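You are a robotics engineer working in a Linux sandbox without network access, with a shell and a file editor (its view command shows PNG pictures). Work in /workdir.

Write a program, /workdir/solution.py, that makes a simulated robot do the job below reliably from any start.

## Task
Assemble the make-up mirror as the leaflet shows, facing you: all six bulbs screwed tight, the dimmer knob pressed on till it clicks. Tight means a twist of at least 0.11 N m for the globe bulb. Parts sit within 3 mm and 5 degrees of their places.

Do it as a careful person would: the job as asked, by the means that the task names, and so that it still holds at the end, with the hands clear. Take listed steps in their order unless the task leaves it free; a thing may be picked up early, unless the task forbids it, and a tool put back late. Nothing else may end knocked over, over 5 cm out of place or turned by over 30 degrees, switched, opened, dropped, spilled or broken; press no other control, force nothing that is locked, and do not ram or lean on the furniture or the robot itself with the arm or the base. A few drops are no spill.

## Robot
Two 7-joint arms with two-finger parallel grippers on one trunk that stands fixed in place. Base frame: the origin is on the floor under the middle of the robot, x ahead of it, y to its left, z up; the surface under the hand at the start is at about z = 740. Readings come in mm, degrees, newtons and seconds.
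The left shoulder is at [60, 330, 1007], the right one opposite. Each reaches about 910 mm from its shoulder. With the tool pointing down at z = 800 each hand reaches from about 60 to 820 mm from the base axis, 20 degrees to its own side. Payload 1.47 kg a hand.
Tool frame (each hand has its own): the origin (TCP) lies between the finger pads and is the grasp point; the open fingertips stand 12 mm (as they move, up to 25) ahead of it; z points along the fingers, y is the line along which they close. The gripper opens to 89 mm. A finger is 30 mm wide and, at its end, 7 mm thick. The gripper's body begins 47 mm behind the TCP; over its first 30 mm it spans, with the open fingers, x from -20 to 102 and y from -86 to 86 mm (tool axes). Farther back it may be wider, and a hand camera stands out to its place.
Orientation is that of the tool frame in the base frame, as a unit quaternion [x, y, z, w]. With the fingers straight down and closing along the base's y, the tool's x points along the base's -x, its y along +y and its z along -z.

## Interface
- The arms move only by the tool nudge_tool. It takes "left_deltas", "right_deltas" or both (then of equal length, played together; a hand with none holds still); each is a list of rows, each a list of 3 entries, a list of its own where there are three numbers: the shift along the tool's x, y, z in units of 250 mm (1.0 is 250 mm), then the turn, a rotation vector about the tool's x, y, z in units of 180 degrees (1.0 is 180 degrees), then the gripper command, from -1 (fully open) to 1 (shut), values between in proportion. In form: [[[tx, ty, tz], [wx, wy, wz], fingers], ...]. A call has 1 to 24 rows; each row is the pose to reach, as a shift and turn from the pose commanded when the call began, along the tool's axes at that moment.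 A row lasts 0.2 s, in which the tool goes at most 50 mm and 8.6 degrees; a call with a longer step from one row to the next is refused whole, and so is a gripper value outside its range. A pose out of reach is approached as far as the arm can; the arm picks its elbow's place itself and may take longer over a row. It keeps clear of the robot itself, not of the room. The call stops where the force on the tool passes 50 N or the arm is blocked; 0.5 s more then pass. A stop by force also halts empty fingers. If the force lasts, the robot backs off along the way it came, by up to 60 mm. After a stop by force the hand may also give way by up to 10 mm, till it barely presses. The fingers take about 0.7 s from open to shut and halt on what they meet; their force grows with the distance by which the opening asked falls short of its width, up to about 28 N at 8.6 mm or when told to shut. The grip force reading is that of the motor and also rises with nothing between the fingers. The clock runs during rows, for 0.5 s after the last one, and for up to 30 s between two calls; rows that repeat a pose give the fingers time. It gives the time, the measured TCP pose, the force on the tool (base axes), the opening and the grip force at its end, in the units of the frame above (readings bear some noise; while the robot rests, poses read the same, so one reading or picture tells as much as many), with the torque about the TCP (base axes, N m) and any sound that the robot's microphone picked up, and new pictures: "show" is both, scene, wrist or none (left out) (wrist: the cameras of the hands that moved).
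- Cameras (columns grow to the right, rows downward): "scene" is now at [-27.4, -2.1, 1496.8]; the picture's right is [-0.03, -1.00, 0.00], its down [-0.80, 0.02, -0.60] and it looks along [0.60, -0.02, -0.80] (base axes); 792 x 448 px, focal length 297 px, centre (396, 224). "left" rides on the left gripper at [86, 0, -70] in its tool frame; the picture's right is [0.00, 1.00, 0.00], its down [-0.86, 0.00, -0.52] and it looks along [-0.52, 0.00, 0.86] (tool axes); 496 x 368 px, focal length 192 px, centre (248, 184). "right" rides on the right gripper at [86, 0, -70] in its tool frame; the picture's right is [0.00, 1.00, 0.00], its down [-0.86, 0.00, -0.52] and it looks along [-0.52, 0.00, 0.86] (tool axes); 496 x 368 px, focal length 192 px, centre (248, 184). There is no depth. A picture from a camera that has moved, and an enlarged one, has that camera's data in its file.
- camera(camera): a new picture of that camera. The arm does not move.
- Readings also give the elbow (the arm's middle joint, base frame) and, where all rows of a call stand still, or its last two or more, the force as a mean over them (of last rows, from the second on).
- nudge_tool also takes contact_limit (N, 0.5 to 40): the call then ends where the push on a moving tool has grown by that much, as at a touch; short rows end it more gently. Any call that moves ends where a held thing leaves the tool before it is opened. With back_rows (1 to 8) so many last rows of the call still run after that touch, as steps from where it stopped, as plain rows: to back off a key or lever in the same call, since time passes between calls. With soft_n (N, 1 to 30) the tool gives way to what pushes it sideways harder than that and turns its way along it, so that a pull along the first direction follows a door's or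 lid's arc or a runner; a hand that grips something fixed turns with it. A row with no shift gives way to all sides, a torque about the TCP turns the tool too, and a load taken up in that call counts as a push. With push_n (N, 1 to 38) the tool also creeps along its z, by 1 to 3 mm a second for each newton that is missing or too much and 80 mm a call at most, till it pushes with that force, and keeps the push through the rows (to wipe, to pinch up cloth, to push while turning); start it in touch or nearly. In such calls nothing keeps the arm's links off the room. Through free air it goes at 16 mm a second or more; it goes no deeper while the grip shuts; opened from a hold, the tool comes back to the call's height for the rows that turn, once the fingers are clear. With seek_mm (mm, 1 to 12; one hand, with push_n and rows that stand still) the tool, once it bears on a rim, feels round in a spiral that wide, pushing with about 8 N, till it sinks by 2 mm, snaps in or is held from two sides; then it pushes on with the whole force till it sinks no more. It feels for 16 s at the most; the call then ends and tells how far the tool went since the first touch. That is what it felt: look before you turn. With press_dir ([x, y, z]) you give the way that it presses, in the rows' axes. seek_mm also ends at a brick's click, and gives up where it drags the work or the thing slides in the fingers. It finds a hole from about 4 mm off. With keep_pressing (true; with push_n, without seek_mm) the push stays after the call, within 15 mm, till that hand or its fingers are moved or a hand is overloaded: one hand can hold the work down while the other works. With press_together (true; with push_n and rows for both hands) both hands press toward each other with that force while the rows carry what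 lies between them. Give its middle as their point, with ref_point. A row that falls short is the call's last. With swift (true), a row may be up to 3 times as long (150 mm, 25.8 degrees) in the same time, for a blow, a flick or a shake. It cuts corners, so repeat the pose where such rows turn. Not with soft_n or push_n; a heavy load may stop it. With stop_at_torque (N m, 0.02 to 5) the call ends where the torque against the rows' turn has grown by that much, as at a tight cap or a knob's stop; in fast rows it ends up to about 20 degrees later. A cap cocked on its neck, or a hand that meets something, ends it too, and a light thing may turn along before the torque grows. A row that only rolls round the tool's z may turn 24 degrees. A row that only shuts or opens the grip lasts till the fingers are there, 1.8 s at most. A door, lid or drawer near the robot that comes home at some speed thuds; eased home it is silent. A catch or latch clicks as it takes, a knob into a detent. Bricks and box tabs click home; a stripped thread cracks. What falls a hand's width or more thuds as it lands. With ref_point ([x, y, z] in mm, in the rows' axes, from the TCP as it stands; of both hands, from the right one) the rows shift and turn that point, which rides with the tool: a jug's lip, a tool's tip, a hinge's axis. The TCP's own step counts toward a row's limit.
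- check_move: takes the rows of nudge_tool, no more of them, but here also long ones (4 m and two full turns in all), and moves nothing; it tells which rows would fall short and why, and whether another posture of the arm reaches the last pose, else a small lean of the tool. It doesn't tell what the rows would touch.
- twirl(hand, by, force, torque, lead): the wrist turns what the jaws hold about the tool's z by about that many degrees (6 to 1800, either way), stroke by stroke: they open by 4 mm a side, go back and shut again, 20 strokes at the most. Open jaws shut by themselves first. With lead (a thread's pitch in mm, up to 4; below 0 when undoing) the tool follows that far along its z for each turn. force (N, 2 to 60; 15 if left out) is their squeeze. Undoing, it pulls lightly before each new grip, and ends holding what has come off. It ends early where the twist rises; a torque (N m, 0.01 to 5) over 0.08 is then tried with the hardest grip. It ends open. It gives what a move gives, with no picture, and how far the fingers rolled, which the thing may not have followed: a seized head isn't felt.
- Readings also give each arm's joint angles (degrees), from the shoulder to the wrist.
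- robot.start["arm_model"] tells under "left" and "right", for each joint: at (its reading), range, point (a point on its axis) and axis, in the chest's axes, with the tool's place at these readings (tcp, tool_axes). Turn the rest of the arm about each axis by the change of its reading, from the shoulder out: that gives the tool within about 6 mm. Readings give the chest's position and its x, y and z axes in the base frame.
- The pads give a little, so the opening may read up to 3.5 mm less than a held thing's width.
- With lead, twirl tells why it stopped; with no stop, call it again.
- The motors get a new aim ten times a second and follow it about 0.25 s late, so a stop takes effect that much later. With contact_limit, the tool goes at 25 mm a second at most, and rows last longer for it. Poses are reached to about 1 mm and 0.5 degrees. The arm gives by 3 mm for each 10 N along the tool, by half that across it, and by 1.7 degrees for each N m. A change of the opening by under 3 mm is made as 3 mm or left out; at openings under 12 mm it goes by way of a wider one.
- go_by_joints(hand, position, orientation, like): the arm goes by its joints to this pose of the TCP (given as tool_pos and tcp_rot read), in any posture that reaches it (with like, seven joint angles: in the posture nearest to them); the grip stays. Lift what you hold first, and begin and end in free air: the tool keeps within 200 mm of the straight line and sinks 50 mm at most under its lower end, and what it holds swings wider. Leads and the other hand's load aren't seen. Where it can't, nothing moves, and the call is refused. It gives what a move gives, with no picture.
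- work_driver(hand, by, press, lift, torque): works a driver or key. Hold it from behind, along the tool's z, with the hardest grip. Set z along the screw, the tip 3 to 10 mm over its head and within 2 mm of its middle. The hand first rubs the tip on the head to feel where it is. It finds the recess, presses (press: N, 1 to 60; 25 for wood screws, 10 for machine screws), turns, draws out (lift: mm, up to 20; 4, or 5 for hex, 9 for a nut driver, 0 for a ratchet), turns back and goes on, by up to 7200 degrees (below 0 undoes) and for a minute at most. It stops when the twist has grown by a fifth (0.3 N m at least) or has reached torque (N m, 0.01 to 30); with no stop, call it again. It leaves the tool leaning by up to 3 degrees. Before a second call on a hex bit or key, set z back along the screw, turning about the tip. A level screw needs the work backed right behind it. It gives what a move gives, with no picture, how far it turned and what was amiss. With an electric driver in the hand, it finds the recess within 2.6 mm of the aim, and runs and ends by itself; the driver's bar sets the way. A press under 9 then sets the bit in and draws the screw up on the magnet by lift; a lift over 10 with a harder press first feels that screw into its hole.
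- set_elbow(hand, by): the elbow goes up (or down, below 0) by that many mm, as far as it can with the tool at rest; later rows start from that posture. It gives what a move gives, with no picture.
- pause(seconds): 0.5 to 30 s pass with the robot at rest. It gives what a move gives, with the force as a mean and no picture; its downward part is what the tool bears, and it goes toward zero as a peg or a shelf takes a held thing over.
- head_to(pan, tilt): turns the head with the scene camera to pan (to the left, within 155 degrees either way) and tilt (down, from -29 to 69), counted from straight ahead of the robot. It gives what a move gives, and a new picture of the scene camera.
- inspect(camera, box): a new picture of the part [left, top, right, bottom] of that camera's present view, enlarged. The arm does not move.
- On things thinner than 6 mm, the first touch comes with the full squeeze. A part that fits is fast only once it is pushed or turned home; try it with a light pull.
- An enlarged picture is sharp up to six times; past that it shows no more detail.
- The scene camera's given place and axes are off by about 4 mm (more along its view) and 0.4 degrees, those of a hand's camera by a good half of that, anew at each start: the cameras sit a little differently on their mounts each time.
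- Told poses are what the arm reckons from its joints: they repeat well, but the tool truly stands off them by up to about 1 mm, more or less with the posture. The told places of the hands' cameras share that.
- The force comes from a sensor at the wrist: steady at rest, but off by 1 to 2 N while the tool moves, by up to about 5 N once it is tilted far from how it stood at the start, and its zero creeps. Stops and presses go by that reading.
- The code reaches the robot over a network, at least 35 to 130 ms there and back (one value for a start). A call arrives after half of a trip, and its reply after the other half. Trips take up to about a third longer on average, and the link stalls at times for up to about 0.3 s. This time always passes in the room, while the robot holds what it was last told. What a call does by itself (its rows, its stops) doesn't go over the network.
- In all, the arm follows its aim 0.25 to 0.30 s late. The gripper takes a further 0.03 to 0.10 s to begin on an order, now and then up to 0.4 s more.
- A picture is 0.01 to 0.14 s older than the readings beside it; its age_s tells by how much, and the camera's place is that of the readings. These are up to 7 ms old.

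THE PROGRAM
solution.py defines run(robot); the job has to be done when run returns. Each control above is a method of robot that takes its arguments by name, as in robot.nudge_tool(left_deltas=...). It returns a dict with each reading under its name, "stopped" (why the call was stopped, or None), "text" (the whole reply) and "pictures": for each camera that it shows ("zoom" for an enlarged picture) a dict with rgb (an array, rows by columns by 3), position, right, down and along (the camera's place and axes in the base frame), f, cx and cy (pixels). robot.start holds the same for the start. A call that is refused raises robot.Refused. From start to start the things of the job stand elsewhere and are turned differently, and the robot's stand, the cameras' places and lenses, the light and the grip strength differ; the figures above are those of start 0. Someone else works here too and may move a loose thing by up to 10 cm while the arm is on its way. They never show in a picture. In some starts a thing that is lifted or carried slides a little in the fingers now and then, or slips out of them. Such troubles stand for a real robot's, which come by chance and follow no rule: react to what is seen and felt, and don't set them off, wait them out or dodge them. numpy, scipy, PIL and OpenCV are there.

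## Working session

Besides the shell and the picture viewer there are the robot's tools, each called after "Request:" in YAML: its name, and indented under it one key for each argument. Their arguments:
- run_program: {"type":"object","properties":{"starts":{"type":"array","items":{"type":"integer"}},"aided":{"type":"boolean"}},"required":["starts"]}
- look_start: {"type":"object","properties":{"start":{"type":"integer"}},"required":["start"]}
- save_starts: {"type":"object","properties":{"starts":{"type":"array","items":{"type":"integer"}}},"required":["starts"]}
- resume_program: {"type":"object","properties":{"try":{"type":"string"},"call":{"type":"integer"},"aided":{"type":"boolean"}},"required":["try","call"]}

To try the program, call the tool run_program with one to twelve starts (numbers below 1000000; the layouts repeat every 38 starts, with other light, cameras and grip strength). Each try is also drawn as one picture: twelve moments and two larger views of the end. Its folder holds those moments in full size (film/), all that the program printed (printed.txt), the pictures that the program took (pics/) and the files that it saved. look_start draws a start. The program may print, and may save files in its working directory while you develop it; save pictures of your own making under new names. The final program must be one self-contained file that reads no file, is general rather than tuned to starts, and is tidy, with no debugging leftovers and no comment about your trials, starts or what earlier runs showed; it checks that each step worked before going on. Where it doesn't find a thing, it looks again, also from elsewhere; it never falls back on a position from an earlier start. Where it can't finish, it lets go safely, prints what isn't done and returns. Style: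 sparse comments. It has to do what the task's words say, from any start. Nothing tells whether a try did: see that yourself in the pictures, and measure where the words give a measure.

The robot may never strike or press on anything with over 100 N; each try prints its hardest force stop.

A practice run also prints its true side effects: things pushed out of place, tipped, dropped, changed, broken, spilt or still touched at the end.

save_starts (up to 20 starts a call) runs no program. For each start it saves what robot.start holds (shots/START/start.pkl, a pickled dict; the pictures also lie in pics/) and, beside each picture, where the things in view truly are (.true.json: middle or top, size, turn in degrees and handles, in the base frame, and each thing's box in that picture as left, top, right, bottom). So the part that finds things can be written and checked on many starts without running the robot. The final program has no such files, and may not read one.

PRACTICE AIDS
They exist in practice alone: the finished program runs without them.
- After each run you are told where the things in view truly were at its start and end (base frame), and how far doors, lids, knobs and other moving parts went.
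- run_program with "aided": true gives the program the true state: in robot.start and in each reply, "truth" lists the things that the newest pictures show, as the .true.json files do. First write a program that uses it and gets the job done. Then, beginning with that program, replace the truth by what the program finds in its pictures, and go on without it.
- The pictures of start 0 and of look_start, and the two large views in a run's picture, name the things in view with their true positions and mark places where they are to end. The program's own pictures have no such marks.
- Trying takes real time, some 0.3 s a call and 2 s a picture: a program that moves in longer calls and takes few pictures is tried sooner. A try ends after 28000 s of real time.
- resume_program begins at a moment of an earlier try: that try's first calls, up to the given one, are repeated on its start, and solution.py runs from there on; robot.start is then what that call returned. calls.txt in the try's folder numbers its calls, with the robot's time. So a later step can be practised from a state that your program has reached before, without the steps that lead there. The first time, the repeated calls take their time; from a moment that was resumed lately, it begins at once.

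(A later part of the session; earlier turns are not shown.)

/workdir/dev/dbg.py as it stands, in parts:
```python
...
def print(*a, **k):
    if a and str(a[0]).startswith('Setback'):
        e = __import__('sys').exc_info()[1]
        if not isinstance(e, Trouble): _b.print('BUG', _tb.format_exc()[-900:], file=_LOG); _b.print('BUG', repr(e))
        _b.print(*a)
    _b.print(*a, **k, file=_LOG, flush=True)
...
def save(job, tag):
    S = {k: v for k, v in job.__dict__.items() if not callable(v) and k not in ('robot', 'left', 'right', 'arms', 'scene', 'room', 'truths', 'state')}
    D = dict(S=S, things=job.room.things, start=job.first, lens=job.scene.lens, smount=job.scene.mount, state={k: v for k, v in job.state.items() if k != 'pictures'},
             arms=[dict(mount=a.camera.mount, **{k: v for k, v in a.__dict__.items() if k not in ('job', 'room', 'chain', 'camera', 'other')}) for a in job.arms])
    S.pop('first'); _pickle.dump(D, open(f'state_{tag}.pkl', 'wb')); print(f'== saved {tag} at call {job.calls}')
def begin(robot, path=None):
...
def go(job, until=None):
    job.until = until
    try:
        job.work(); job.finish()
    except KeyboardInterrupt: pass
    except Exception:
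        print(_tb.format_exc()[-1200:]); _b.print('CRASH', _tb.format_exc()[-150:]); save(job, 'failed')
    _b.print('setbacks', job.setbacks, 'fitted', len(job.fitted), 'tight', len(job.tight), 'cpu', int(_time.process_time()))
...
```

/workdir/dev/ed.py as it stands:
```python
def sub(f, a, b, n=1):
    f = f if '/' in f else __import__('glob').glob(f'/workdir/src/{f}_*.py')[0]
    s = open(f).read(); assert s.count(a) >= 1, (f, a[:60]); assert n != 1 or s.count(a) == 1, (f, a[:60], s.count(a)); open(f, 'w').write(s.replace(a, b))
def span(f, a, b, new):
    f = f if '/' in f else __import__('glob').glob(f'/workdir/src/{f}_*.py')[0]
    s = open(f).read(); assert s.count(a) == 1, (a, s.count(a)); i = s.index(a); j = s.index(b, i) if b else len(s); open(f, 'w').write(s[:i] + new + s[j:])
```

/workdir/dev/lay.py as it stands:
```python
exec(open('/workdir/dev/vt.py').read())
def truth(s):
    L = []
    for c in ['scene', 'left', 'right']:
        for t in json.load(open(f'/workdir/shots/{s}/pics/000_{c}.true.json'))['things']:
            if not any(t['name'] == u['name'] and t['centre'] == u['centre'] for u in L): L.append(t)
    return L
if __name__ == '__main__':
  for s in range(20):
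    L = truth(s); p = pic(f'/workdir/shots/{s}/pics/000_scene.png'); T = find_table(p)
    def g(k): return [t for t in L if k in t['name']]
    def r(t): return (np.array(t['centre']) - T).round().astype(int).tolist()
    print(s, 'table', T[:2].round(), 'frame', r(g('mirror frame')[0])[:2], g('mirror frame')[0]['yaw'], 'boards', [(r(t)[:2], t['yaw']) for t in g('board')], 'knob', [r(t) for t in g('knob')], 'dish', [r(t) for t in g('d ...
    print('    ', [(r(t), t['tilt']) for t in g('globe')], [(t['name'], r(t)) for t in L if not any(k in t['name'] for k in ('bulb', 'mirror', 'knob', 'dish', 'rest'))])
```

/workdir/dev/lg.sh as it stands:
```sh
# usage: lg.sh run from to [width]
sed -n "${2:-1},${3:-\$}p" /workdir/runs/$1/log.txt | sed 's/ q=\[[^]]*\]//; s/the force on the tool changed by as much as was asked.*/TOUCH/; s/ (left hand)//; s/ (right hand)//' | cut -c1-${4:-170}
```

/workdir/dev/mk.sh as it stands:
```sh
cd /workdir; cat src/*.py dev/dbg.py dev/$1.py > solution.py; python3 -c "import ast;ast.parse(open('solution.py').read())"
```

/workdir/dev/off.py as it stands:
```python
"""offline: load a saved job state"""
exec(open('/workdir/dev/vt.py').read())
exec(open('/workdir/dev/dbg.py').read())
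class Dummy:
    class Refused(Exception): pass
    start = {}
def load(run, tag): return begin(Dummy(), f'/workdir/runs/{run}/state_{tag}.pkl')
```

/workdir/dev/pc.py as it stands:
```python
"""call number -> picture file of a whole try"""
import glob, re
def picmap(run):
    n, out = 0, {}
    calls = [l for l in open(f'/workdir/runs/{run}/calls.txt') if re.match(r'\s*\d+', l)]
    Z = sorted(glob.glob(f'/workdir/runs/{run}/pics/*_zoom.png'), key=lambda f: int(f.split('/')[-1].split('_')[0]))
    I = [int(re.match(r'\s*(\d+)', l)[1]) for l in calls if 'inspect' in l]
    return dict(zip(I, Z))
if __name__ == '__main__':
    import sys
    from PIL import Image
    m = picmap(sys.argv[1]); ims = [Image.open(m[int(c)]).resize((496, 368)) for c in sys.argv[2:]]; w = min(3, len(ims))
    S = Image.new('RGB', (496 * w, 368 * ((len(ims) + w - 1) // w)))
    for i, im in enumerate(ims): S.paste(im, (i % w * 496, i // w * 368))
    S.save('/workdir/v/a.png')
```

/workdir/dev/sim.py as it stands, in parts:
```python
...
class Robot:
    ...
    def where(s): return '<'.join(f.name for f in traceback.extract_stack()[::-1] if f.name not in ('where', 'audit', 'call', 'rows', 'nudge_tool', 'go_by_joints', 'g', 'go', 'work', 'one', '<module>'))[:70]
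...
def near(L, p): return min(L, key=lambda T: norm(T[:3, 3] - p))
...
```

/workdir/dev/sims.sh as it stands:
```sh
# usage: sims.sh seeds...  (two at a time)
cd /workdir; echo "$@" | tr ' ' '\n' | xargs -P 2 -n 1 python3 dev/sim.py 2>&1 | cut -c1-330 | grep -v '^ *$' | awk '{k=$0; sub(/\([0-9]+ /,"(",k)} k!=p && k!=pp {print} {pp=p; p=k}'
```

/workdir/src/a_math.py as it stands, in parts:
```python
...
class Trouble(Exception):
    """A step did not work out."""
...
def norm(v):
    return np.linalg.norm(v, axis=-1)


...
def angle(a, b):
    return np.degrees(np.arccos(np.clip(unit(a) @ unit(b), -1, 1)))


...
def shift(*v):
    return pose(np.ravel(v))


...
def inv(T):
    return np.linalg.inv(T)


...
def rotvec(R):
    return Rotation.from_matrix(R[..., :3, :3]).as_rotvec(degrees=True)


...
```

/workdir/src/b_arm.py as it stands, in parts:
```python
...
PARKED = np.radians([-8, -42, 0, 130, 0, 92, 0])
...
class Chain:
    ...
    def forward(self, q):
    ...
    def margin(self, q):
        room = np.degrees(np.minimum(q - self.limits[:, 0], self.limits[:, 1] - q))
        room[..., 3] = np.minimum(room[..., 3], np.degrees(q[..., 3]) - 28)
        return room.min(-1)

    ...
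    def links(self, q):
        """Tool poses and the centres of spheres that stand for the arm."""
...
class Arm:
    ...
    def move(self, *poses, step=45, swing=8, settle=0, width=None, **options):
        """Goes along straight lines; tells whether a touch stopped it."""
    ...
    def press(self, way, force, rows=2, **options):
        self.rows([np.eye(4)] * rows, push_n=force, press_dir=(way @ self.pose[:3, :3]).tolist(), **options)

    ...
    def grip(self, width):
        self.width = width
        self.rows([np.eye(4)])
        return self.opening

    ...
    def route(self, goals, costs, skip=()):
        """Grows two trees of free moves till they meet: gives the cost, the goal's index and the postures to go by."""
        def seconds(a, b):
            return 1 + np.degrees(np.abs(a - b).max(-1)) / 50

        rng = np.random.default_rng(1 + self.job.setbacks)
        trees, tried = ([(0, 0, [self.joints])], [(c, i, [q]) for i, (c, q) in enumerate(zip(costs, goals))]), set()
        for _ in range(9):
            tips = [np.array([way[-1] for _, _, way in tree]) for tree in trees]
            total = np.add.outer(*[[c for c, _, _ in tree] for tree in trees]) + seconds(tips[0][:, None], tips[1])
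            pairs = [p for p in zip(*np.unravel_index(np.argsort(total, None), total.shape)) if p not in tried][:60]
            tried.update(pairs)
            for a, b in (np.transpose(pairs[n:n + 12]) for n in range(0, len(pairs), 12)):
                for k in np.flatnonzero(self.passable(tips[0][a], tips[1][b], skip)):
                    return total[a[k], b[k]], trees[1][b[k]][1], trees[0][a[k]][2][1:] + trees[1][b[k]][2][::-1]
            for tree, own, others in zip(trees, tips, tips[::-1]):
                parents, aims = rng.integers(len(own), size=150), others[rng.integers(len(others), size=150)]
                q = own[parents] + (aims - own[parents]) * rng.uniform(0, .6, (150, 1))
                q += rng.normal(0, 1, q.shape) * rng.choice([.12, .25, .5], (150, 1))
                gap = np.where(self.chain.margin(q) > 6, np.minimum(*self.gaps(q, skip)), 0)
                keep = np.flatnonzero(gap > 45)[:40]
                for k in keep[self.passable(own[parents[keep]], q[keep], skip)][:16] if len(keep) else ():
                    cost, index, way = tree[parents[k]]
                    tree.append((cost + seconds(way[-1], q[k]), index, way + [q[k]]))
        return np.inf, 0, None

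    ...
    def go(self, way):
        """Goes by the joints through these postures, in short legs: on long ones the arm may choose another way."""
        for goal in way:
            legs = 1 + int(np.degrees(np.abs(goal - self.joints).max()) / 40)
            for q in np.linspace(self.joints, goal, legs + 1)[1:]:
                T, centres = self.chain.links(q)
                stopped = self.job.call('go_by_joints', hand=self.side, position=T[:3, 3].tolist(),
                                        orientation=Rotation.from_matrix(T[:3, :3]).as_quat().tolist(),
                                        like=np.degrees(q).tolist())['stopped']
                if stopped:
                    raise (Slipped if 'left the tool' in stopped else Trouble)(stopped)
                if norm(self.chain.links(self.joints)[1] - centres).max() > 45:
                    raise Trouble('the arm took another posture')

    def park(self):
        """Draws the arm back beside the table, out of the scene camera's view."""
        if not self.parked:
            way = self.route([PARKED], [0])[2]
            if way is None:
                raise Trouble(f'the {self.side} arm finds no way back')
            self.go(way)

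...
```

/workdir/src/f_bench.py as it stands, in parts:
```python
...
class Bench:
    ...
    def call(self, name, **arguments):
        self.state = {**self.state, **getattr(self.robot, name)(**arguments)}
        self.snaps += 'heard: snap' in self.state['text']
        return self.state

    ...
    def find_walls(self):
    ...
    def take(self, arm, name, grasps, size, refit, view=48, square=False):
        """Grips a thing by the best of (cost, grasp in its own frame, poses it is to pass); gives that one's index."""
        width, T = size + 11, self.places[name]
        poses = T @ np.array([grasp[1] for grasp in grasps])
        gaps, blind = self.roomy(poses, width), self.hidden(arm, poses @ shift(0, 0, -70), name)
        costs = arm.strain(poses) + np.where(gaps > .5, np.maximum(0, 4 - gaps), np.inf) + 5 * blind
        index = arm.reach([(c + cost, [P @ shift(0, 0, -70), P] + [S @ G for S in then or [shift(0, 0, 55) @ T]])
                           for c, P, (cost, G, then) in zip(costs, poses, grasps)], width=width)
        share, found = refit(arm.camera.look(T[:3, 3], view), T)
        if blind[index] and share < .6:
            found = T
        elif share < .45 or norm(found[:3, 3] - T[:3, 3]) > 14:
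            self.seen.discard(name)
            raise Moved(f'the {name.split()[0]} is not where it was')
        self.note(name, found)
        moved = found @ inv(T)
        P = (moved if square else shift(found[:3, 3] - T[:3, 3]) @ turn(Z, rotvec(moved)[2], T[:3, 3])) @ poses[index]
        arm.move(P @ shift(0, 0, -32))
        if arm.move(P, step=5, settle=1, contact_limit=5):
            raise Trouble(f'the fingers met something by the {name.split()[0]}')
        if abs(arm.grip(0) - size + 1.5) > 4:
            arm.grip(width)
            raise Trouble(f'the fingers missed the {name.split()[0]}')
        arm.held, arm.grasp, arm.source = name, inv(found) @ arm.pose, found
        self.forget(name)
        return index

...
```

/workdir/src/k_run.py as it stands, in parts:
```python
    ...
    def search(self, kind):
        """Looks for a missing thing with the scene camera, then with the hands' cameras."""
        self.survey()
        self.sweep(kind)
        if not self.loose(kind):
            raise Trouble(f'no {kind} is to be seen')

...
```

```bash
cd /workdir; grep -n "check_board\|class Picture\|def look\|def match\|def settle\|note_globes" dev/sim.py | cut -c1-200; sed -n 75,140p dev/sim.py | cut -c1-220
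```

```text
77:class Picture(Picture):
        s.audit(hand, a + (s.q[hand] - a) * np.linspace(0, 1, 40)[:, None]); return s.out(1 + np.degrees(np.abs(a - like).max()) / 50)
    def head_to(s, **k): return {**s.out(1), 'pictures': {'scene': s.start['pictures']['scene']}}
class Picture(Picture):
    def __init__(s, shot, camera): s.camera, s.told, s.f, s.middle = camera, camera.carrier() @ camera.offset, 300, np.zeros(2)
Camera.look = Camera.overview = lambda s, *a: Picture(None, s)
def near(L, p): return min(L, key=lambda T: norm(T[:3, 3] - p))
find_table = lambda p: W.table
find_cloth = lambda *a: W.cloth
find_leaflet = lambda *a: (.9, W.leaflet)
find_frame = lambda *a: (.9, W.frame)
find_foot = lambda *a: (.9, W.foot)
find_boards = lambda *a: [(.9, T) for T in W.boards]
holders_on = lambda p, T: min(W.holders, key=lambda H: norm(H[0] - T[:3, 3]))
find_round = lambda p, outline, *a: (.9, W.round['knob' if outline is knob_outline else 'dish'])
find_globes = lambda p, c, reach, free: [(.9, shift(T[:3, 3])) for T in W.bulbs if norm((T[:3, 3] - c)[:2]) < reach]
fit_globe = lambda p, c: (.9, near(W.bulbs, c)[:3, 3])
bulb_axis = lambda views: (9, near(W.bulbs, views[0][1])[:3, 2])
fit_carried = fit_held = fit_limb = lambda p, T, *a: (.9, T)
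fit_collar = lambda *a: (.9, 37)
fit_foot = lambda p, T: (.9, W.foot)
pointer_yaw = lambda p, T: pose(T[:3, 3], W.round['knob'][:3, :3]) if 'knob' in W.round else T
match = lambda p, o, poses, *a: (.9, poses[0] if o is mouth_outline else poses[len(poses) // 2])
fit = lambda P, o, T, *a, **k: (.9, T)
def wrap_(cls, name, after):
    f = getattr(cls, name)
    def g(s, *a, **k):
        before = a[0].held; r = f(s, *a, **k); after(s, before, *a); return r
    setattr(cls, name, g)
def taken(job, _, arm, name, *a):
    if name.startswith('bulb'): T = near(W.bulbs, arm.source[:3, 3]); W.bulbs = [B for B in W.bulbs if B is not T]
    W.round.pop(name, None); W.log.append(f'{arm.side[0]}{name[0].upper()}' + (f'{a[1]:.0f}' if name == 'foot' else ''))
def put(job, name, arm, *a):
    T = job.places[name]
    if name.startswith('bulb'):
        lay = not job.holder_under(T[:3, 3]); W.bulbs.append(turn(Z, W.rng.normal(0, 30) * lay, T[:3, 3]) @ T); W.log.append('lay' if lay else '|')
    if name == 'foot': W.foot = T
wrap_(Bench, 'take', taken); wrap_(Bench, 'release', put)
def back(job, name, arm):
    if name.startswith('bulb'): W.bulbs.append(arm.source)
    elif name in ROUND: W.round[name] = arm.source
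wrap_(Job, 'set_down', back)
_plan = Arm.plan
def plan(s, options, skip=(), width=None):
    try: return _plan(s, options, skip, width)
    except Cramped:
        O = sorted([o for o in options if np.isfinite(o[0])], key=lambda o: o[0]); st = dict(opts=len(O), ik=0, follow=0, margin=0, pace=0, arm=0, hand=0)
        for base, poses in O[:60:3]:
            rng = np.random.default_rng(0); q = s.chain.solve(poses[0], np.radians(rng.uniform([-110, -50, -150, 40, -170, -60, -170], [110, 90, 150, 150, 170, 150, 170], (48, 7)))); st['ik'] += len(q)
            if not len(q): continue
            P, miss = s.chain.follow(q, between(poses, 30, 8)); ok = miss < .5; st['follow'] += ok.sum(); ok &= s.chain.margin(P).min(1) > 3; st['margin'] += ok.sum()
            ok &= np.degrees(np.abs(np.diff(P, axis=1)).max((1, 2), initial=0)) < 25; st['pace'] += ok.sum()
            if ok.any(): a, h = s.gaps(P[ok], skip, width); st['arm'] += (a.min(1) > 8).sum(); st['hand'] += ((a.min(1) > 8) & (h[:, 0] > 2)).sum()
        W.log.append('{' + ' '.join(f'{k}={v}' for k, v in st.items()) + '}')
        if os.environ.get('STOP'): globals().update(A=s, OPT=options, SKIP=skip, WIDTH=width); raise KeyboardInterrupt
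        raise
Arm.plan = plan
def tighten(self, arm, k, first, span):
    self.regrip(arm, k, first); arm.roll(span); arm.grip(49); arm.roll(-span); arm.grip(0) if 0 else None; arm.roll(W.rng.uniform(30, span))
    self.tight.add(k); arm.move(arm.pose @ shift(0, 0, -65), step=25); W.log.append(f'k{k}:{span}'); self.robot.t += 50
Job.tighten = tighten
def _lean(job):
    W.leans = getattr(W, 'leans', 0) + 1; W.log.append('lean'); return 4 * (W.leans < 2)
Job.frame_lean = _lean
def one(seed):
    global W, print
    W = World(seed); W.log = []; robot = Robot(W); job = robot.job = Job(robot); t = time.process_time()
```

```bash
cd /workdir; python3 - <<'E'
exec(open('dev/ed.py').read())
sub('dev/sim.py', "def near(L, p):", "Bench.check_board = lambda *a: None\ndef near(L, p):")
E
time sh dev/sims.sh 4 7; sh dev/mk.sh e16
```

```text
7 [278.  32.] foot [598.  12.] t=961 cpu=77 rF34 rK lD rB| rB| rB| lB| lB| lB| rB k5:135 rB k3:300 rB k1:300 lB k4:135 lB k2:300 lB k0:300 lean lean OK
4 [323.  38.] foot [665.  18.] t=958 cpu=81 rF34 rK lD rB| rB| rB| lB| lB| lB| lB k4:135 lB k2:300 lB k0:300 rB k5:105 rB k3:300 rB k1:300 lean lean OK
real	1m23.287s
user	2m39.620s
sys	0m0.498s
```

Request:
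run_program:
  starts: [4,7,8,9]
  aided: true

```text
start 4: the program ran to its end; ended at 1140 s after 711 calls; force stops 0; side effects: none; picture: runs/034_start4/film.png
truly, at the start (base frame, mm): mirror foot middle [700.0, -37.0, 767.0], turned -88.0 degrees; mirror frame middle [495.0, 39.0, 789.0], turned 0.0 degrees; ring dish middle [561.0, 352.0, 761.0], turned -58.0 degrees; dimmer knob middle [491.0, -307.0, 757.0], turned -144.0 degrees; globe bulb middle [403.0, 212.0, 756.0], turned 54.0 degrees; globe bulb middle [756.0, 205.0, 756.0], turned 25.0 degrees; globe bulb middle [656.0, 373.0, 764.0], turned 32.0 degrees; globe bulb middle [550.0, -183.0, 769.0], turned -127.0 degrees; globe bulb middle [567.0, -278.0, 764.0], turned 83.0 degrees; globe bulb middle [664.0, -267.0, 764.0], turned 84.0 degrees; black bulb board middle [582.0, -248.0, 750.0], turned -88.0 degrees; frame rest middle [495.0, 35.0, 756.0], turned -90.0 degrees; grey bulb board middle [605.0, 305.0, 750.0], turned -90.0 degrees
truly, at the end (base frame, mm): mirror foot middle [661.0, 17.0, 767.0], turned -90.0 degrees; mirror frame middle [683.0, 17.0, 913.0], turned -90.0 degrees; ring dish middle [643.0, 78.0, 773.0], turned -7.0 degrees; dimmer knob middle [639.0, -49.0, 770.0], turned -91.0 degrees; globe bulb middle [650.0, 91.0, 1034.0], turned 90.0 degrees; globe bulb middle [650.0, 91.0, 854.0], turned 90.0 degrees; globe bulb middle [650.0, 91.0, 944.0], turned 90.0 degrees; globe bulb middle [649.0, -57.0, 944.0], turned 90.0 degrees; globe bulb middle [649.0, -57.0, 854.0], turned -90.0 degrees; globe bulb middle [649.0, -57.0, 1034.0], turned 90.0 degrees
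Setback: the foot is not where it was.
setbacks 1 fitted 10 tight 6 cpu 191

start 7: the program ran to its end; ended at 1155 s after 717 calls; force stops 0; side effects: none; picture: runs/034_start7/film.png
truly, at the start (base frame, mm): mirror foot middle [643.0, -3.0, 767.0], turned -106.0 degrees; mirror frame middle [428.0, 37.0, 789.0], turned 0.0 degrees; ring dish middle [557.0, 328.0, 761.0], turned 112.0 degrees; dimmer knob middle [492.0, -282.0, 757.0], turned -154.0 degrees; globe bulb middle [466.0, 347.0, 764.0], turned 68.0 degrees; globe bulb middle [354.0, 216.0, 756.0], turned 55.0 degrees; globe bulb middle [628.0, 248.0, 764.0], turned 52.0 degrees; globe bulb middle [425.0, -259.0, 761.0], turned -176.0 degrees; globe bulb middle [630.0, -266.0, 764.0], turned -42.0 degrees; globe bulb middle [546.0, -271.0, 764.0], turned -129.0 degrees; frame rest middle [428.0, 33.0, 756.0], turned -90.0 degrees; grey bulb board middle [555.0, 306.0, 750.0], turned -94.0 degrees; black bulb board middle [543.0, -227.0, 750.0], turned -86.0 degrees
truly, at the end (base frame, mm): mirror foot middle [600.0, 15.0, 767.0], turned -90.0 degrees; mirror frame middle [621.0, 16.0, 913.0], turned -90.0 degrees; ring dish middle [582.0, 75.0, 773.0], turned 82.0 degrees; dimmer knob middle [578.0, -51.0, 770.0], turned -90.0 degrees; globe bulb middle [588.0, 90.0, 944.0], turned 90.0 degrees; globe bulb middle [588.0, 90.0, 854.0], turned 90.0 degrees; globe bulb middle [588.0, 90.0, 1034.0], turned 90.0 degrees; globe bulb middle [587.0, -58.0, 854.0], turned -90.0 degrees; globe bulb middle [587.0, -58.0, 944.0], turned -90.0 degrees; globe bulb middle [587.0, -58.0, 1034.0], turned -90.0 degrees; grey bulb board middle [555.0, 310.0, 750.0], turned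 -94.0 degrees; black bulb board middle [543.0, -225.0, 750.0], turned -86.0 degrees
Setback: the fingers met something by the bulb.
Setback: the arm took another posture.
Setback: the arm took another posture.
setbacks 3 fitted 10 tight 6 cpu 203

start 8: the program ran to its end; ended at 1048 s after 636 calls; force stops 0; side effects: none; picture: runs/034_start8/film.png
truly, at the start (base frame, mm): mirror foot middle [610.0, 44.0, 767.0], turned -113.0 degrees; mirror frame middle [354.0, 75.0, 789.0], turned 1.0 degrees; ring dish middle [457.0, 414.0, 761.0], turned -154.0 degrees; dimmer knob middle [570.0, -258.0, 757.0], turned -102.0 degrees; globe bulb middle [411.0, 341.0, 778.0], turned -97.0 degrees; globe bulb middle [631.0, 281.0, 756.0], turned -137.0 degrees; globe bulb middle [525.0, 284.0, 764.0], turned -14.0 degrees; globe bulb middle [423.0, -177.0, 767.0], turned -71.0 degrees; globe bulb middle [507.0, -210.0, 764.0], turned -108.0 degrees; globe bulb middle [464.0, -305.0, 756.0], turned -102.0 degrees; frame rest middle [354.0, 71.0, 756.0], turned -89.0 degrees; black bulb board middle [505.0, -193.0, 750.0], turned -97.0 degrees; grey bulb board middle [490.0, 361.0, 750.0], turned -97.0 degrees
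truly, at the end (base frame, mm): mirror foot middle [522.0, 60.0, 767.0], turned -90.0 degrees; mirror frame middle [543.0, 60.0, 913.0], turned -90.0 degrees; ring dish middle [505.0, 120.0, 773.0], turned 156.0 degrees; dimmer knob middle [499.0, -6.0, 770.0], turned -90.0 degrees; globe bulb middle [510.0, 134.0, 854.0], turned -90.0 degrees; globe bulb middle [510.0, 134.0, 1034.0], turned -90.0 degrees; globe bulb middle [510.0, 134.0, 944.0], turned -91.0 degrees; globe bulb middle [509.0, -14.0, 854.0], turned -90.0 degrees; globe bulb middle [509.0, -14.0, 1034.0], turned -90.0 degrees; globe bulb middle [509.0, -14.0, 944.0], turned 90.0 degrees; grey bulb board middle [492.0, 363.0, 750.0], turned -97.0 degrees; black bulb board middle [505.0, -194.0, 750.0], turned -97.0 degrees
setbacks 0 fitted 10 tight 6 cpu 171

start 9: the program ran to its end; ended at 1182 s after 694 calls; force stops 0; side effects: none; picture: runs/034_start9/film.png
truly, at the start (base frame, mm): mirror foot middle [684.0, -149.0, 767.0], turned -88.0 degrees; mirror frame middle [462.0, -114.0, 789.0], turned 7.0 degrees; ring dish middle [585.0, 202.0, 761.0], turned -96.0 degrees; dimmer knob middle [639.0, -379.0, 757.0], turned 1.0 degrees; globe bulb middle [474.0, 154.0, 778.0], turned -96.0 degrees; globe bulb middle [476.0, 239.0, 765.0], turned 162.0 degrees; globe bulb middle [728.0, 224.0, 756.0], turned -107.0 degrees; globe bulb middle [524.0, -340.0, 764.0], turned 55.0 degrees; globe bulb middle [628.0, -455.0, 765.0], turned -43.0 degrees; globe bulb middle [482.0, -416.0, 764.0], turned 73.0 degrees; frame rest middle [462.0, -118.0, 756.0], turned -83.0 degrees; grey bulb board middle [551.0, 176.0, 750.0], turned -96.0 degrees; black bulb board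 middle [548.0, -396.0, 750.0], turned -91.0 degrees
truly, at the end (base frame, mm): mirror foot middle [631.0, -59.0, 767.0], turned -91.0 degrees; mirror frame middle [653.0, -59.0, 913.0], turned -91.0 degrees; ring dish middle [614.0, 1.0, 773.0], turned -128.0 degrees; dimmer knob middle [609.0, -124.0, 770.0], turned -89.0 degrees; globe bulb middle [620.0, 16.0, 854.0], turned -91.0 degrees; globe bulb middle [620.0, 16.0, 1034.0], turned -91.0 degrees; globe bulb middle [620.0, 16.0, 944.0], turned -91.0 degrees; globe bulb middle [618.0, -132.0, 1034.0], turned 89.0 degrees; globe bulb middle [618.0, -132.0, 944.0], turned -91.0 degrees; globe bulb middle [618.0, -132.0, 854.0], turned -91.0 degrees; black bulb board middle [548.0, -396.0, 750.0], turned -90.0 degrees
Setback: the fingers met something by the bulb.
setbacks 1 fitted 10 tight 6 cpu 181
```

```bash
cd /workdir; cat > dev/an.py <<'E'
"""usage: an.py RUN [context] : setbacks with the lines before them, and odd events"""
import re, glob, sys
def short(l):
    l = re.sub(r' T=\[[^]]*\]', '', l); l = re.sub(r'hardest press.*?stops so far: \d+', '', l)
    if 'go_b' not in l: l = re.sub(r' q=\[[^]]*\]', '', l)
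    return l.replace('the force on the tool changed by as much as was asked', 'touch')[:210]
n = int(sys.argv[2]) if len(sys.argv) > 2 else 6
for f in sorted(glob.glob(f'/workdir/runs/{sys.argv[1]}*/log.txt')):
    L = open(f).read().split('\n'); print('=====', f.split('/')[-2])
    for i, l in enumerate(L):
        if l.startswith('Setback') or l.startswith('BUG'):
            for k in [x for x in L[max(0, i - n - 4):i] if not x.startswith('!!')][-n:] if n else []: print('     ', short(k))
            print(short(l))
        elif re.search(r'heard: (?!snap)|leant|REFUSED|left the tool|blocked', l): print('  *', short(l))
    F = [(max(abs(float(x)) for x in m[1].split()), l.split()[0]) for l in L for m in [re.search(r' F=\[(.*?)\]', l)] if m and 'push_n' not in l]
    print('  forces', sorted(F)[-3:], 'off', sorted((int(m[1]), l.split()[0]) for l in L for m in [re.search(r'off=(\d+)', l)] if m)[-3:])
    print('  knob', [re.search(r'F=\[.*?\]', l)[0] for l in L if re.search(r'push_n=(12|17|21)', l)], 'lean', [l.split()[-1] for l in L if 'frame_lean' in l])
E
python3 dev/an.py 034
```

```text
===== 034_start4
      >> turn_foot
      >> take right foot
      #47 t=62.2 go_b R like=[-3 -10 1 108 12 82 27] off=1 p=[488.8 -289.0 1094.4] F=[-0.2 0.1 -0.1] op=88.7 q=[-3 -10 2 107 12 82 27] 
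      #48 t=63.6 go_b R like=[2 22 3 85 24 73 55] off=2 p=[640.1 -188.1 1007.2] F=[0.2 -0.1 0.4] op=88.7 q=[1 22 5 85 23 73 55] 
      #49 t=65.0 go_b R like=[8 54 5 63 36 63 82] off=2 p=[730.2 -84.3 849.3] F=[0.1 -0.3 0.1] op=88.7 q=[7 54 7 62 34 63 82] 
      #50 t=66.0 nudg2 R  p=[728.6 -85.7 849.0] F=[0.1 0.1 0.2] op=44.8 
Setback: the foot is not where it was.
  forces [(10.1, '#73'), (10.3, '#71'), (10.5, '#72')] off [(7, '#490'), (7, '#632'), (8, '#670')]
  knob ['F=[-1.4 -0.7 12.6]', 'F=[-2.4 -1.4 18.1]'] lean ['6.81', '2.70']
===== 034_start7
      #213 t=321.4 go_b L like=[-97 38 115 144 -41 78 116] off=0 p=[359.3 297.1 881.3] F=[0.4 -0.8 -0.5] op=88.4 q=[-97 38 115 144 -41 78 116] 
      #214 t=323.0 go_b L like=[-109 69 104 155 -57 76 79] off=2 p=[334.1 321.0 832.2] F=[0.1 -0.7 -0.8] op=88.4 q=[-110 67 104 155 -56 74 78] 
      #215 t=324.6 go_b L like=[-122 100 93 165 -74 75 41] off=3 p=[333.1 264.0 838.1] F=[-0.4 -0.7 -0.9] op=88.4 q=[-122 96 93 166 -72 72 40] 
      #216 t=325.6 nudg2 L  p=[332.1 264.1 835.8] F=[-0.1 -0.4 -0.9] op=50.4 
      #218 t=326.6 nudg1 L  p=[335.3 242.5 802.8] F=[-0.1 -0.7 -0.8] op=50.4 
      #219 t=328.9 nudg8 L contact_limit=5 p=[340.9 228.1 776.5] F=[0.4 -0.2 -0.1] op=50.4 stopped in row 8 (left hand): touch; the commanded pose now lies on the row's line, as far along as the tool got
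Setback: the fingers met something by the bulb.
      #668 t=1095.3 go_b L like=[19 -43 -14 136 -30 91 9] off=0 p=[326.0 427.8 1074.8] F=[0.0 -1.3 -1.4] op=49.6 q=[20 -42 -14 136 -31 91 9] 
      #669 t=1096.7 go_b L like=[-8 -42 0 130 0 92 0] off=0 p=[315.9 366.0 1102.8] F=[-0.4 -0.8 -1.7] op=49.2 q=[-8 -42 0 130 -0 92 0] 
          frame at [621.6 15.1 912.7] err [3.6 -0.9 -0.3] yaw -90.3/-90.0 tilt 90.0/92 (#675)
          foot at [600.6 15.2 766.7] err [0.6 0.2 -0.3] yaw -90.3/-90.0 tilt 0.0/0 (#675)
         frame_lean: 4.13
      #676 t=1106.1 go_b R like=[11 -69 1 120 -34 66 16] off=144 p=[270.4 -392.5 1424.4] F=[-0.6 -0.5 0.1] op=49.2 q=[-67 -42 -1 85 -136 -78 138] 
Setback: the arm took another posture.
      Setback: the arm took another posture.
      >> clear_hand left
      >> clear_hand right
      >> survey
      #677 t=1107.9 go_b R like=[-52 -41 8 99 -106 -43 103] off=1 p=[415.0 -322.3 1503.7] F=[-0.8 -0.5 0.3] op=49.2 q=[-53 -41 8 98 -106 -44 104] 
      #678 t=1109.2 go_b R like=[-37 -40 17 113 -76 -8 68] off=31 p=[494.4 -301.9 1493.6] F=[-0.5 -1.0 0.1] op=49.2 q=[-54 -42 22 105 -98 -19 99] 
Setback: the arm took another posture.
  forces [(10.3, '#54'), (10.4, '#53'), (10.7, '#52')] off [(21, '#432'), (31, '#678'), (144, '#676')]
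  knob ['F=[-3.2 -3.0 13.2]', 'F=[-2.9 -3.6 16.2]'] lean ['4.13', '4.13', '-0.01']
===== 034_start8
  forces [(10.4, '#52'), (10.7, '#51'), (10.8, '#50')] off [(14, '#567'), (20, '#568'), (21, '#147')]
  knob ['F=[-0.2 -2.0 12.6]', 'F=[-0.6 -2.0 16.9]'] lean ['4.60', '0.45']
===== 034_start9
          bulb 20 at [727.5 221.8 757.4] err [-0.5 -2.2 1.4] yaw 8.8/-107.0 tilt 69.1/69 (#133)
      >> stand_bulb left bulb 20
      >> take left bulb 20
      #134 t=207.5 nudg13 L  p=[697.0 182.3 836.9] F=[-0.1 -1.0 0.3] op=50.8 
      #136 t=208.9 nudg1 L  p=[711.2 195.9 804.4] F=[0.1 -0.9 0.2] op=50.8 
      #137 t=211.3 nudg8 L contact_limit=5 p=[722.4 205.2 780.1] F=[-1.3 -1.3 0.9] op=50.8 stopped in row 8 (left hand): touch; the commanded pose now lies on the row's line, as far along as the tool got
Setback: the fingers met something by the bulb.
  forces [(10.6, '#57'), (10.7, '#58'), (10.8, '#56')] off [(17, '#609'), (27, '#271'), (39, '#272')]
  knob ['F=[-4.9 -0.9 13.3]', 'F=[-5.9 -1.5 16.7]'] lean ['4.29', '0.85']
```

```bash
cd /workdir; cat > dev/w12.py <<'E'
import os, re, glob; os.environ['FAKE']='1'
exec(open('/workdir/dev/off.py').read())
job = load('031_start5', 'c32'); arm = job.right
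R = []
for f in sorted(glob.glob('/workdir/runs/032_*/log.txt')):
    for l in open(f):
        if l.startswith('LEG'):
            v = [np.array(x.split(), float) for x in re.findall(r'\[(.*?)\]', l)]; R.append(v)
R.append([np.array([-8,-42,0,130,0,92,0.]), np.array([11,-69,1,120,-34,66,16.]), np.array([-67,-42,-1,85,-136,-78,138.]) - [11,-69,1,120,-34,66,16.]])
def seg(p):
    d = p[-1] - p[0]; t = np.clip((p - p[0]) @ d / (d @ d), 0, 1); return norm(p - p[0] - t[:, None] * d).max()
def feats(a, b):
    s = np.linspace(0, 1, 40)[:, None]; out = []
    d = b - a
    for P in (a + d * s, a + np.sign(d) * np.minimum(np.abs(d), s * np.abs(d).max())):
        T, C = arm.chain.links(np.radians(P)); p = T[:, :3, 3]
        out += [seg(p), min(p[0, 2], p[-1, 2]) - p[:, 2].min()]
    T, C = arm.chain.links(np.radians(a + d * s))
    el = np.degrees(np.arcsin(T[:, 2, 2])); yl = np.degrees(np.arcsin(T[:, 2, 1])); xl = np.degrees(np.arcsin(T[:, 2, 0]))
    out += [el[-1] - el[0], angle(T[0, :3, 2], T[-1, :3, 2]), max(angle(T[0, 2, :3], t[2, :3]) for t in T), angle(T[0, 2, :3], T[-1, 2, :3])]
    for k in (4, 10, 13):
        w = C[:, k]; out += [w[0, 2] - w[:, 2].min(), min(T[0, 2, 3], T[-1, 2, 3]) - w[:, 2].min()]
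    return out
names = 'seg sink useg usink del zang tiltmax tiltend e0 eT w0 wT f0 fT'.split()
F = np.array([feats(v[0], v[1]) for v in R]); off = np.array([np.abs(v[2]).max() for v in R])
sing = np.array([min(abs(v[1][1]), abs(v[1][5])) < 14 for v in R])
bad = (off > 18) & ~sing
print(' ' * 4, ' '.join(f'{n:>7}' for n in names))
for p in (0, 2, 10, 50, 90, 98, 100): print(f'{p:4}', ' '.join(f'{x:7.0f}' for x in np.percentile(F[~bad], p, axis=0)))
for i in np.flatnonzero(bad):
    print(' bad', ' '.join(f'{x:7.0f}' for x in F[i]), i)
    print('took', ' '.join(f'{x:7.0f}' for x in feats(R[i][0], R[i][1] + R[i][2] + 1e-3)))
E
python3 dev/w12.py | cut -c1-220; grep -h "off=[2-9][0-9]" runs/034*/log.txt | sed -E 's/ F=.*op=[0-9.]+//' | cut -c1-160
```

```text
         seg    sink    useg   usink     del    zang tiltmax tiltend      e0      eT      w0      wT      f0      fT
   0       2       0      15       0     -83       2      18       1       0    -349       0    -261       0    -214
   2       7       0      25       0     -63       5      22      18       0    -317       0    -246       0    -210
  10      18       0      52       0     -41      14      39      32       0    -291       0    -201       0    -186
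  50      48       0     122       6       1      45      79      73       0    -206      13    -122      17    -122
  90     112      18     236      70      34      75     128     123      63     -97     138     -32     146     -44
  98     146      33     296     120      55      91     157     142     118     -28     249      13     227      17
 100     169      36     366     152      69     117     169     159     181      28     297      58     285      74
 bad      56       0     167      47      13      22     137     137     124     -99     115      96      77      95 7
took      79       0      56      11      12      22     137     137     111    -112      71      52      38      56
 bad      57      12      50      13      60      75     101     101      11    -263     124     -36     117     -21 52
took      51       5     127      68      59      74     100     100      11    -262     116     -43     115     -23
 bad      44       0     116      47      64      64     130     130       0     -27     103     -44      98     -69 76
took      99      18     213      61      65      65     130     130       0     -27     111     -35     116     -52
 bad     105       0     179      83      43      84      52      52     233     162     256      63     213      54 175
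took     179     100     254     214      42      83      52      52      15     -66     227      23     223      53
 bad      51      30     213     204      56      60     148     148      35     -20     185     137     220     136 182
took       0       0       0       0       0       1       1       1       4     -29       3     -23       3     -59
 bad      39       0      54       0      71      71      71      71     100     -58       0    -247       0    -215 220
took     226       0     391       0      71      71     120      71       0    -157       0    -247       0    -215
#432 t=687.3 go_b R like=[24 -0 21 142 -98 56 48] off=21 p=[504.7 -121.3 934.5] q=[3 -0 42 142 -98 56 48] 
#678 t=1109.2 go_b R like=[-37 -40 17 113 -76 -8 68] off=31 p=[494.4 -301.9 1493.6] q=[-54 -42 22 105 -98 -19 99] 
#147 t=220.7 go_b R like=[41 -1 -29 136 -31 54 140] off=21 p=[463.2 -325.7 873.4] q=[61 -2 -50 136 -31 55 140] 
#568 t=943.5 go_b R like=[15 -2 13 144 -64 80 -38] off=20 p=[427.5 -370.5 926.9] q=[-6 -2 33 144 -63 80 -38] 
#271 t=439.0 go_b L like=[28 1 1 136 51 55 -32] off=27 p=[363.3 19.4 887.5] q=[1 1 28 136 51 55 -31] 
#272 t=440.7 go_b L like=[34 -1 -17 144 84 49 -43] off=39 p=[439.2 72.5 891.5] q=[-5 -1 22 144 84 49 -43] 
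```

```bash
cd /workdir; cat > dev/e19.py <<'E'
def run(robot):
    job = begin(robot); job.find_walls()
    for a in job.arms: a.park()
    arm = job.right; arm.grip(40); arm.go([np.radians([-8, -20, 0, 90, 0, 60, 0])])
    def one(q):
        T = arm.chain.forward(q[None])[0][0]
        try: job.call('go_by_joints', hand='right', position=T[:3, 3].tolist(), orientation=Rotation.from_matrix(T[:3, :3]).as_quat().tolist(), like=np.degrees(q).tolist())
        except Exception as e: return 'REF'
        return int(np.degrees(np.abs(arm.joints - q).max()))
    def safe(q):
        for _ in range(3):
            try: return arm.go([q])
            except Exception as e: print('RES trouble', e)
    for j1 in (11, -40, 50):
        a = np.radians([j1, -42, 0, 120, -34, 66, 16]); safe(a); out = []
        for j2 in (-50, -56, -62, -69, -76, -85):
            b = a.copy(); b[1] = np.radians(j2); out.append(one(b))
            if out[-1] == 'REF' or out[-1] > 15: break
        print('RES j2 sweep', j1, out)
    safe(PARKED); print('RES case 6', one(np.radians([11, -69, 1, 120, -34, 66, 16])))
    safe(np.radians([0, 0, 0, 100, 0, 60, 0]))
    cases = [([80,53,-101,88,20,79,65],[62,49,-80,87,-61,58,-27]), ([42,-9,-40,140,-136,62,94],[-6,55,58,92,-144,125,-82]), ([34,30,-40,76,-56,38,61],[50,41,-6,85,-132,94,-43])]
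    for a, b in np.radians(cases):
        for s0, s1 in ((0, .5), (0, .65), (0, .8), (0, .9), (.5, 1), (.35, 1), (.2, 1), (.1, 1)):
            safe(a + (b - a) * s0); print('RES', np.degrees(a), s0, s1, one(a + (b - a) * s1))
E
sh dev/mk.sh e19
```

```text
(no output)
```

Request:
run_program:
  starts: [7]
  aided: true

```text
start 7: the program ran to its end; ended at 183 s after 122 calls; force stops 4, the hardest at 56 N; side effects: none; picture: runs/035_start7/film.png
truly, at the start (base frame, mm): mirror foot middle [643.0, -3.0, 767.0], turned -106.0 degrees; mirror frame middle [428.0, 37.0, 789.0], turned 0.0 degrees; ring dish middle [557.0, 328.0, 761.0], turned 112.0 degrees; dimmer knob middle [492.0, -282.0, 757.0], turned -154.0 degrees; globe bulb middle [466.0, 347.0, 764.0], turned 68.0 degrees; globe bulb middle [354.0, 216.0, 756.0], turned 55.0 degrees; globe bulb middle [628.0, 248.0, 764.0], turned 52.0 degrees; globe bulb middle [425.0, -259.0, 761.0], turned -176.0 degrees; globe bulb middle [630.0, -266.0, 764.0], turned -42.0 degrees; globe bulb middle [546.0, -271.0, 764.0], turned -129.0 degrees; frame rest middle [428.0, 33.0, 756.0], turned -90.0 degrees; grey bulb board middle [555.0, 306.0, 750.0], turned -94.0 degrees; black bulb board middle [543.0, -227.0, 750.0], turned -86.0 degrees
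truly, at the end (base frame, mm): mirror foot middle [643.0, -3.0, 767.0], turned -106.0 degrees; mirror frame middle [428.0, 37.0, 789.0], turned 0.0 degrees; ring dish middle [557.0, 328.0, 761.0], turned 112.0 degrees; dimmer knob middle [492.0, -282.0, 757.0], turned -154.0 degrees; globe bulb middle [466.0, 347.0, 764.0], turned 68.0 degrees; globe bulb middle [354.0, 216.0, 756.0], turned 55.0 degrees; globe bulb middle [628.0, 248.0, 764.0], turned 52.0 degrees; globe bulb middle [425.0, -259.0, 761.0], turned -176.0 degrees; globe bulb middle [630.0, -266.0, 764.0], turned -42.0 degrees; globe bulb middle [546.0, -271.0, 764.0], turned -129.0 degrees; pyjama shorts middle [706.0, -467.0, 774.0], its own corners (two of the hem, then the upper outer ends) [[716.0, -421.0, 741.0], [587.0, -430.0, 741.0], [588.0, -534.0, 745.0], [736.0, -560.0, 742.0]], the middle of its top edge [630.0, -487.0, 741.0], 18% lying open; grey bulb board middle [555.0, 306.0, 750.0], turned -94.0 degrees
```

```bash
cd /workdir; grep RES runs/035*/log.txt | cut -c1-120
```

```text
RES j2 sweep 11 [1, 1, 1, 0, 0, 0]
RES trouble stopped (right hand): the force on the tool passed its limit at 50 N (the readings are from after the stop);
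RES trouble stopped (right hand): the force on the tool passed its limit at 50 N (the readings are from after the stop);
RES trouble stopped (right hand): the force on the tool passed its limit at 56 N (the readings are from after the stop);
RES j2 sweep -40 [4, 2, 1, 0, 0, 0]
RES j2 sweep 50 [2, 1, 1, 1, 1, 1]
RES case 6 144
RES [  80.   53. -101.   88.   20.   79.   65.] 0 0.5 1
RES [  80.   53. -101.   88.   20.   79.   65.] 0 0.65 1
RES [  80.   53. -101.   88.   20.   79.   65.] 0 0.8 35
RES [  80.   53. -101.   88.   20.   79.   65.] 0 0.9 42
RES [  80.   53. -101.   88.   20.   79.   65.] 0.5 1 1
RES [  80.   53. -101.   88.   20.   79.   65.] 0.35 1 0
RES [  80.   53. -101.   88.   20.   79.   65.] 0.2 1 40
RES [  80.   53. -101.   88.   20.   79.   65.] 0.1 1 41
RES [  42.   -9.  -40.  140. -136.   62.   94.] 0 0.5 REF
RES [  42.   -9.  -40.  140. -136.   62.   94.] 0 0.65 REF
RES [  42.   -9.  -40.  140. -136.   62.   94.] 0 0.8 REF
RES [  42.   -9.  -40.  140. -136.   62.   94.] 0 0.9 REF
RES [  42.   -9.  -40.  140. -136.   62.   94.] 0.5 1 5
RES [  42.   -9.  -40.  140. -136.   62.   94.] 0.35 1 35
RES [  42.   -9.  -40.  140. -136.   62.   94.] 0.2 1 36
RES [  42.   -9.  -40.  140. -136.   62.   94.] 0.1 1 67
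RES [ 34.  30. -40.  76. -56.  38.  61.] 0 0.5 0
RES [ 34.  30. -40.  76. -56.  38.  61.] 0 0.65 0
RES [ 34.  30. -40.  76. -56.  38.  61.] 0 0.8 REF
RES [ 34.  30. -40.  76. -56.  38.  61.] 0 0.9 REF
RES [ 34.  30. -40.  76. -56.  38.  61.] 0.5 1 REF
RES [ 34.  30. -40.  76. -56.  38.  61.] 0.35 1 REF
RES [ 34.  30. -40.  76. -56.  38.  61.] 0.2 1 REF
RES [ 34.  30. -40.  76. -56.  38.  61.] 0.1 1 REF
```

```bash
cd /workdir; python3 - <<'E'
exec(open('dev/ed.py').read())
sub('b', '''            legs = 1 + int(np.degrees(np.abs(goal - self.joints).max()) / 40)
''', '''            poses = self.chain.forward(np.linspace(self.joints, goal, 9))[0]
            swing, way_on = norm(rotvec(inv(poses[:-1]) @ poses[1:])).sum(), norm(np.diff(poses[:, :3, 3], axis=0)).sum()
            legs = 1 + int(max(np.degrees(np.abs(goal - self.joints).max()) / 40, swing / 36, way_on / 200))
''')
sub('b', "np.where(self.chain.margin(q) > 6, np.minimum", "np.where((self.chain.margin(q) > 6) & (q[:, 5] > .2), np.minimum")
sub('f', '''        if arm.move(P, step=5, settle=1, contact_limit=5):
            raise Trouble(f'the fingers met something by the {name.split()[0]}')
''', '''        if arm.move(P, step=5, settle=1, contact_limit=5):
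            if norm((P - arm.pose)[:3, 3]) > 4:
                raise Trouble(f'the fingers met something by the {name.split()[0]}')
            arm.move(shift(0, 0, 1.5) @ arm.pose, settle=1)
''')
E
grep -A12 "^#137 " runs/034_start9/log.txt | sed -E 's/ T=\[[^]]*\]//; s/ q=\[[^]]*\]//' | cut -c1-150;  grep -A12 "Setback" runs/034_start9/log.txt | grep -c xx; awk '/Setback/{p=1} p&&/>> take/{c++} c==1{print} c==1&&/check_hold/{exit}' runs/034_start9/log.txt | sed -E 's/ T=\[[^]]*\]//; s/ q=\[[^]]*\]//' | cut -c1-150; awk '/Setback/{p=1} p&&/>> take/{c++} c==1{print} c==1&&/check_hold/{exit}' runs/034_start7/log.txt | sed -E 's/ T=\[[^]]*\]//; s/ q=\[[^]]*\]//' | cut -c1-150; python3 - <<'E'
import sys; sys.argv=['x']
exec(open('/workdir/dev/pc.py').read().split("if __name__")[0])
from PIL import Image
ims=[Image.open(picmap(r)[c]) for r,c in (('034_start4',51),('034_start7',217),('034_start9',135))]
S=Image.new('RGB',(496*3,368))
for i,im in enumerate(ims): S.paste(im.resize((496,368)),(496*i,0))
S.save('/workdir/v/a.png')
E
```

```text
#137 t=211.3 nudg8 L contact_limit=5 p=[722.4 205.2 780.1] F=[-1.3 -1.3 0.9] op=50.8 stopped in row 8 (left hand): the force on the tool changed by as
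!! take: the fingers met something by the bulb
!! stand_bulb: the fingers met something by the bulb
!! fit_frame: the fingers met something by the bulb
Setback: the fingers met something by the bulb.
>> clear_hand left
#138 t=214.6 nudg5 L contact_limit=15 p=[697.8 183.0 835.8] F=[0.0 -1.0 0.2] op=50.8 
>> clear_hand right
>> survey
#139 t=217.1 go_b L like=[-97 -50 105 105 47 60 79] off=1 p=[592.0 134.0 879.0] F=[-0.1 -0.6 0.1] op=50.8 
#140 t=218.6 go_b L like=[-88 -25 107 116 36 71 48] off=2 p=[455.1 92.9 895.2] F=[0.1 0.5 0.3] op=50.8 
#141 t=220.2 go_b L like=[-66 -30 71 132 18 78 32] off=2 p=[381.0 287.5 915.8] F=[-0.1 -0.3 0.4] op=50.8 
#142 t=221.9 go_b L like=[-46 -33 37 149 -1 85 17] off=2 p=[249.8 409.1 930.9] F=[-0.1 -0.5 0.8] op=50.8 
0
>> take right bulb 25
#158 t=240.2 go_b R like=[52 -0 -80 136 17 55 -39] off=4 p=[416.1 -466.8 855.0] F=[0.1 0.1 0.8] op=88.9 
#159 t=241.7 go_b R like=[57 31 -88 129 36 71 -5] off=2 p=[408.9 -481.3 859.9] F=[0.2 0.1 0.2] op=88.9 
#160 t=243.3 go_b R like=[61 63 -96 123 55 87 29] off=3 p=[449.5 -457.4 873.0] F=[0.1 -0.1 0.3] op=88.9 
#161 t=244.9 go_b R like=[66 95 -104 116 73 103 64] off=4 p=[503.3 -391.2 850.4] F=[0.4 0.1 0.3] op=88.9 
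#162 t=246.0 nudg2 R  p=[502.9 -392.4 849.3] F=[0.2 0.1 0.4] op=50.8 
#164 t=247.1 nudg1 R  p=[496.3 -398.7 813.0] F=[0.3 -0.2 0.4] op=50.8 
#165 t=249.4 nudg8 R contact_limit=5 p=[491.0 -405.1 780.8] F=[0.1 -0.2 0.3] op=50.8 
#166 t=251.0 nudg1 R  p=[490.9 -405.2 780.6] F=[0.4 0.0 -0.1] op=40.3 
   grasp [0.1 0.1 13.1] axis [0.78 0.21 0.59] tool [-0.17 -0.19 -0.97]
#167 t=252.8 nudg5 R  p=[490.9 -405.6 836.1] F=[0.1 0.0 0.1] op=40.0 
>> check_hold right
>> take left bulb 25
#239 t=363.8 nudg10 L  p=[355.0 261.1 836.6] F=[-0.1 -0.2 -0.3] op=50.4 
#241 t=364.8 nudg1 L  p=[348.5 242.4 804.3] F=[0.0 -0.5 -0.5] op=50.4 
#242 t=367.1 nudg8 L contact_limit=5 p=[344.5 227.9 776.4] F=[-1.0 0.5 2.0] op=50.4 
#243 t=368.1 nudg1 L  p=[344.3 228.0 775.9] F=[-0.5 -0.8 -0.4] op=39.2 
   grasp [0.0 -0.9 19.7] axis [-0.95 -0.07 0.31] tool [-0.14 -0.48 -0.87]
#244 t=369.8 nudg5 L  p=[344.9 228.0 830.5] F=[-0.6 -0.4 -0.9] op=39.2 
>> check_hold left
```

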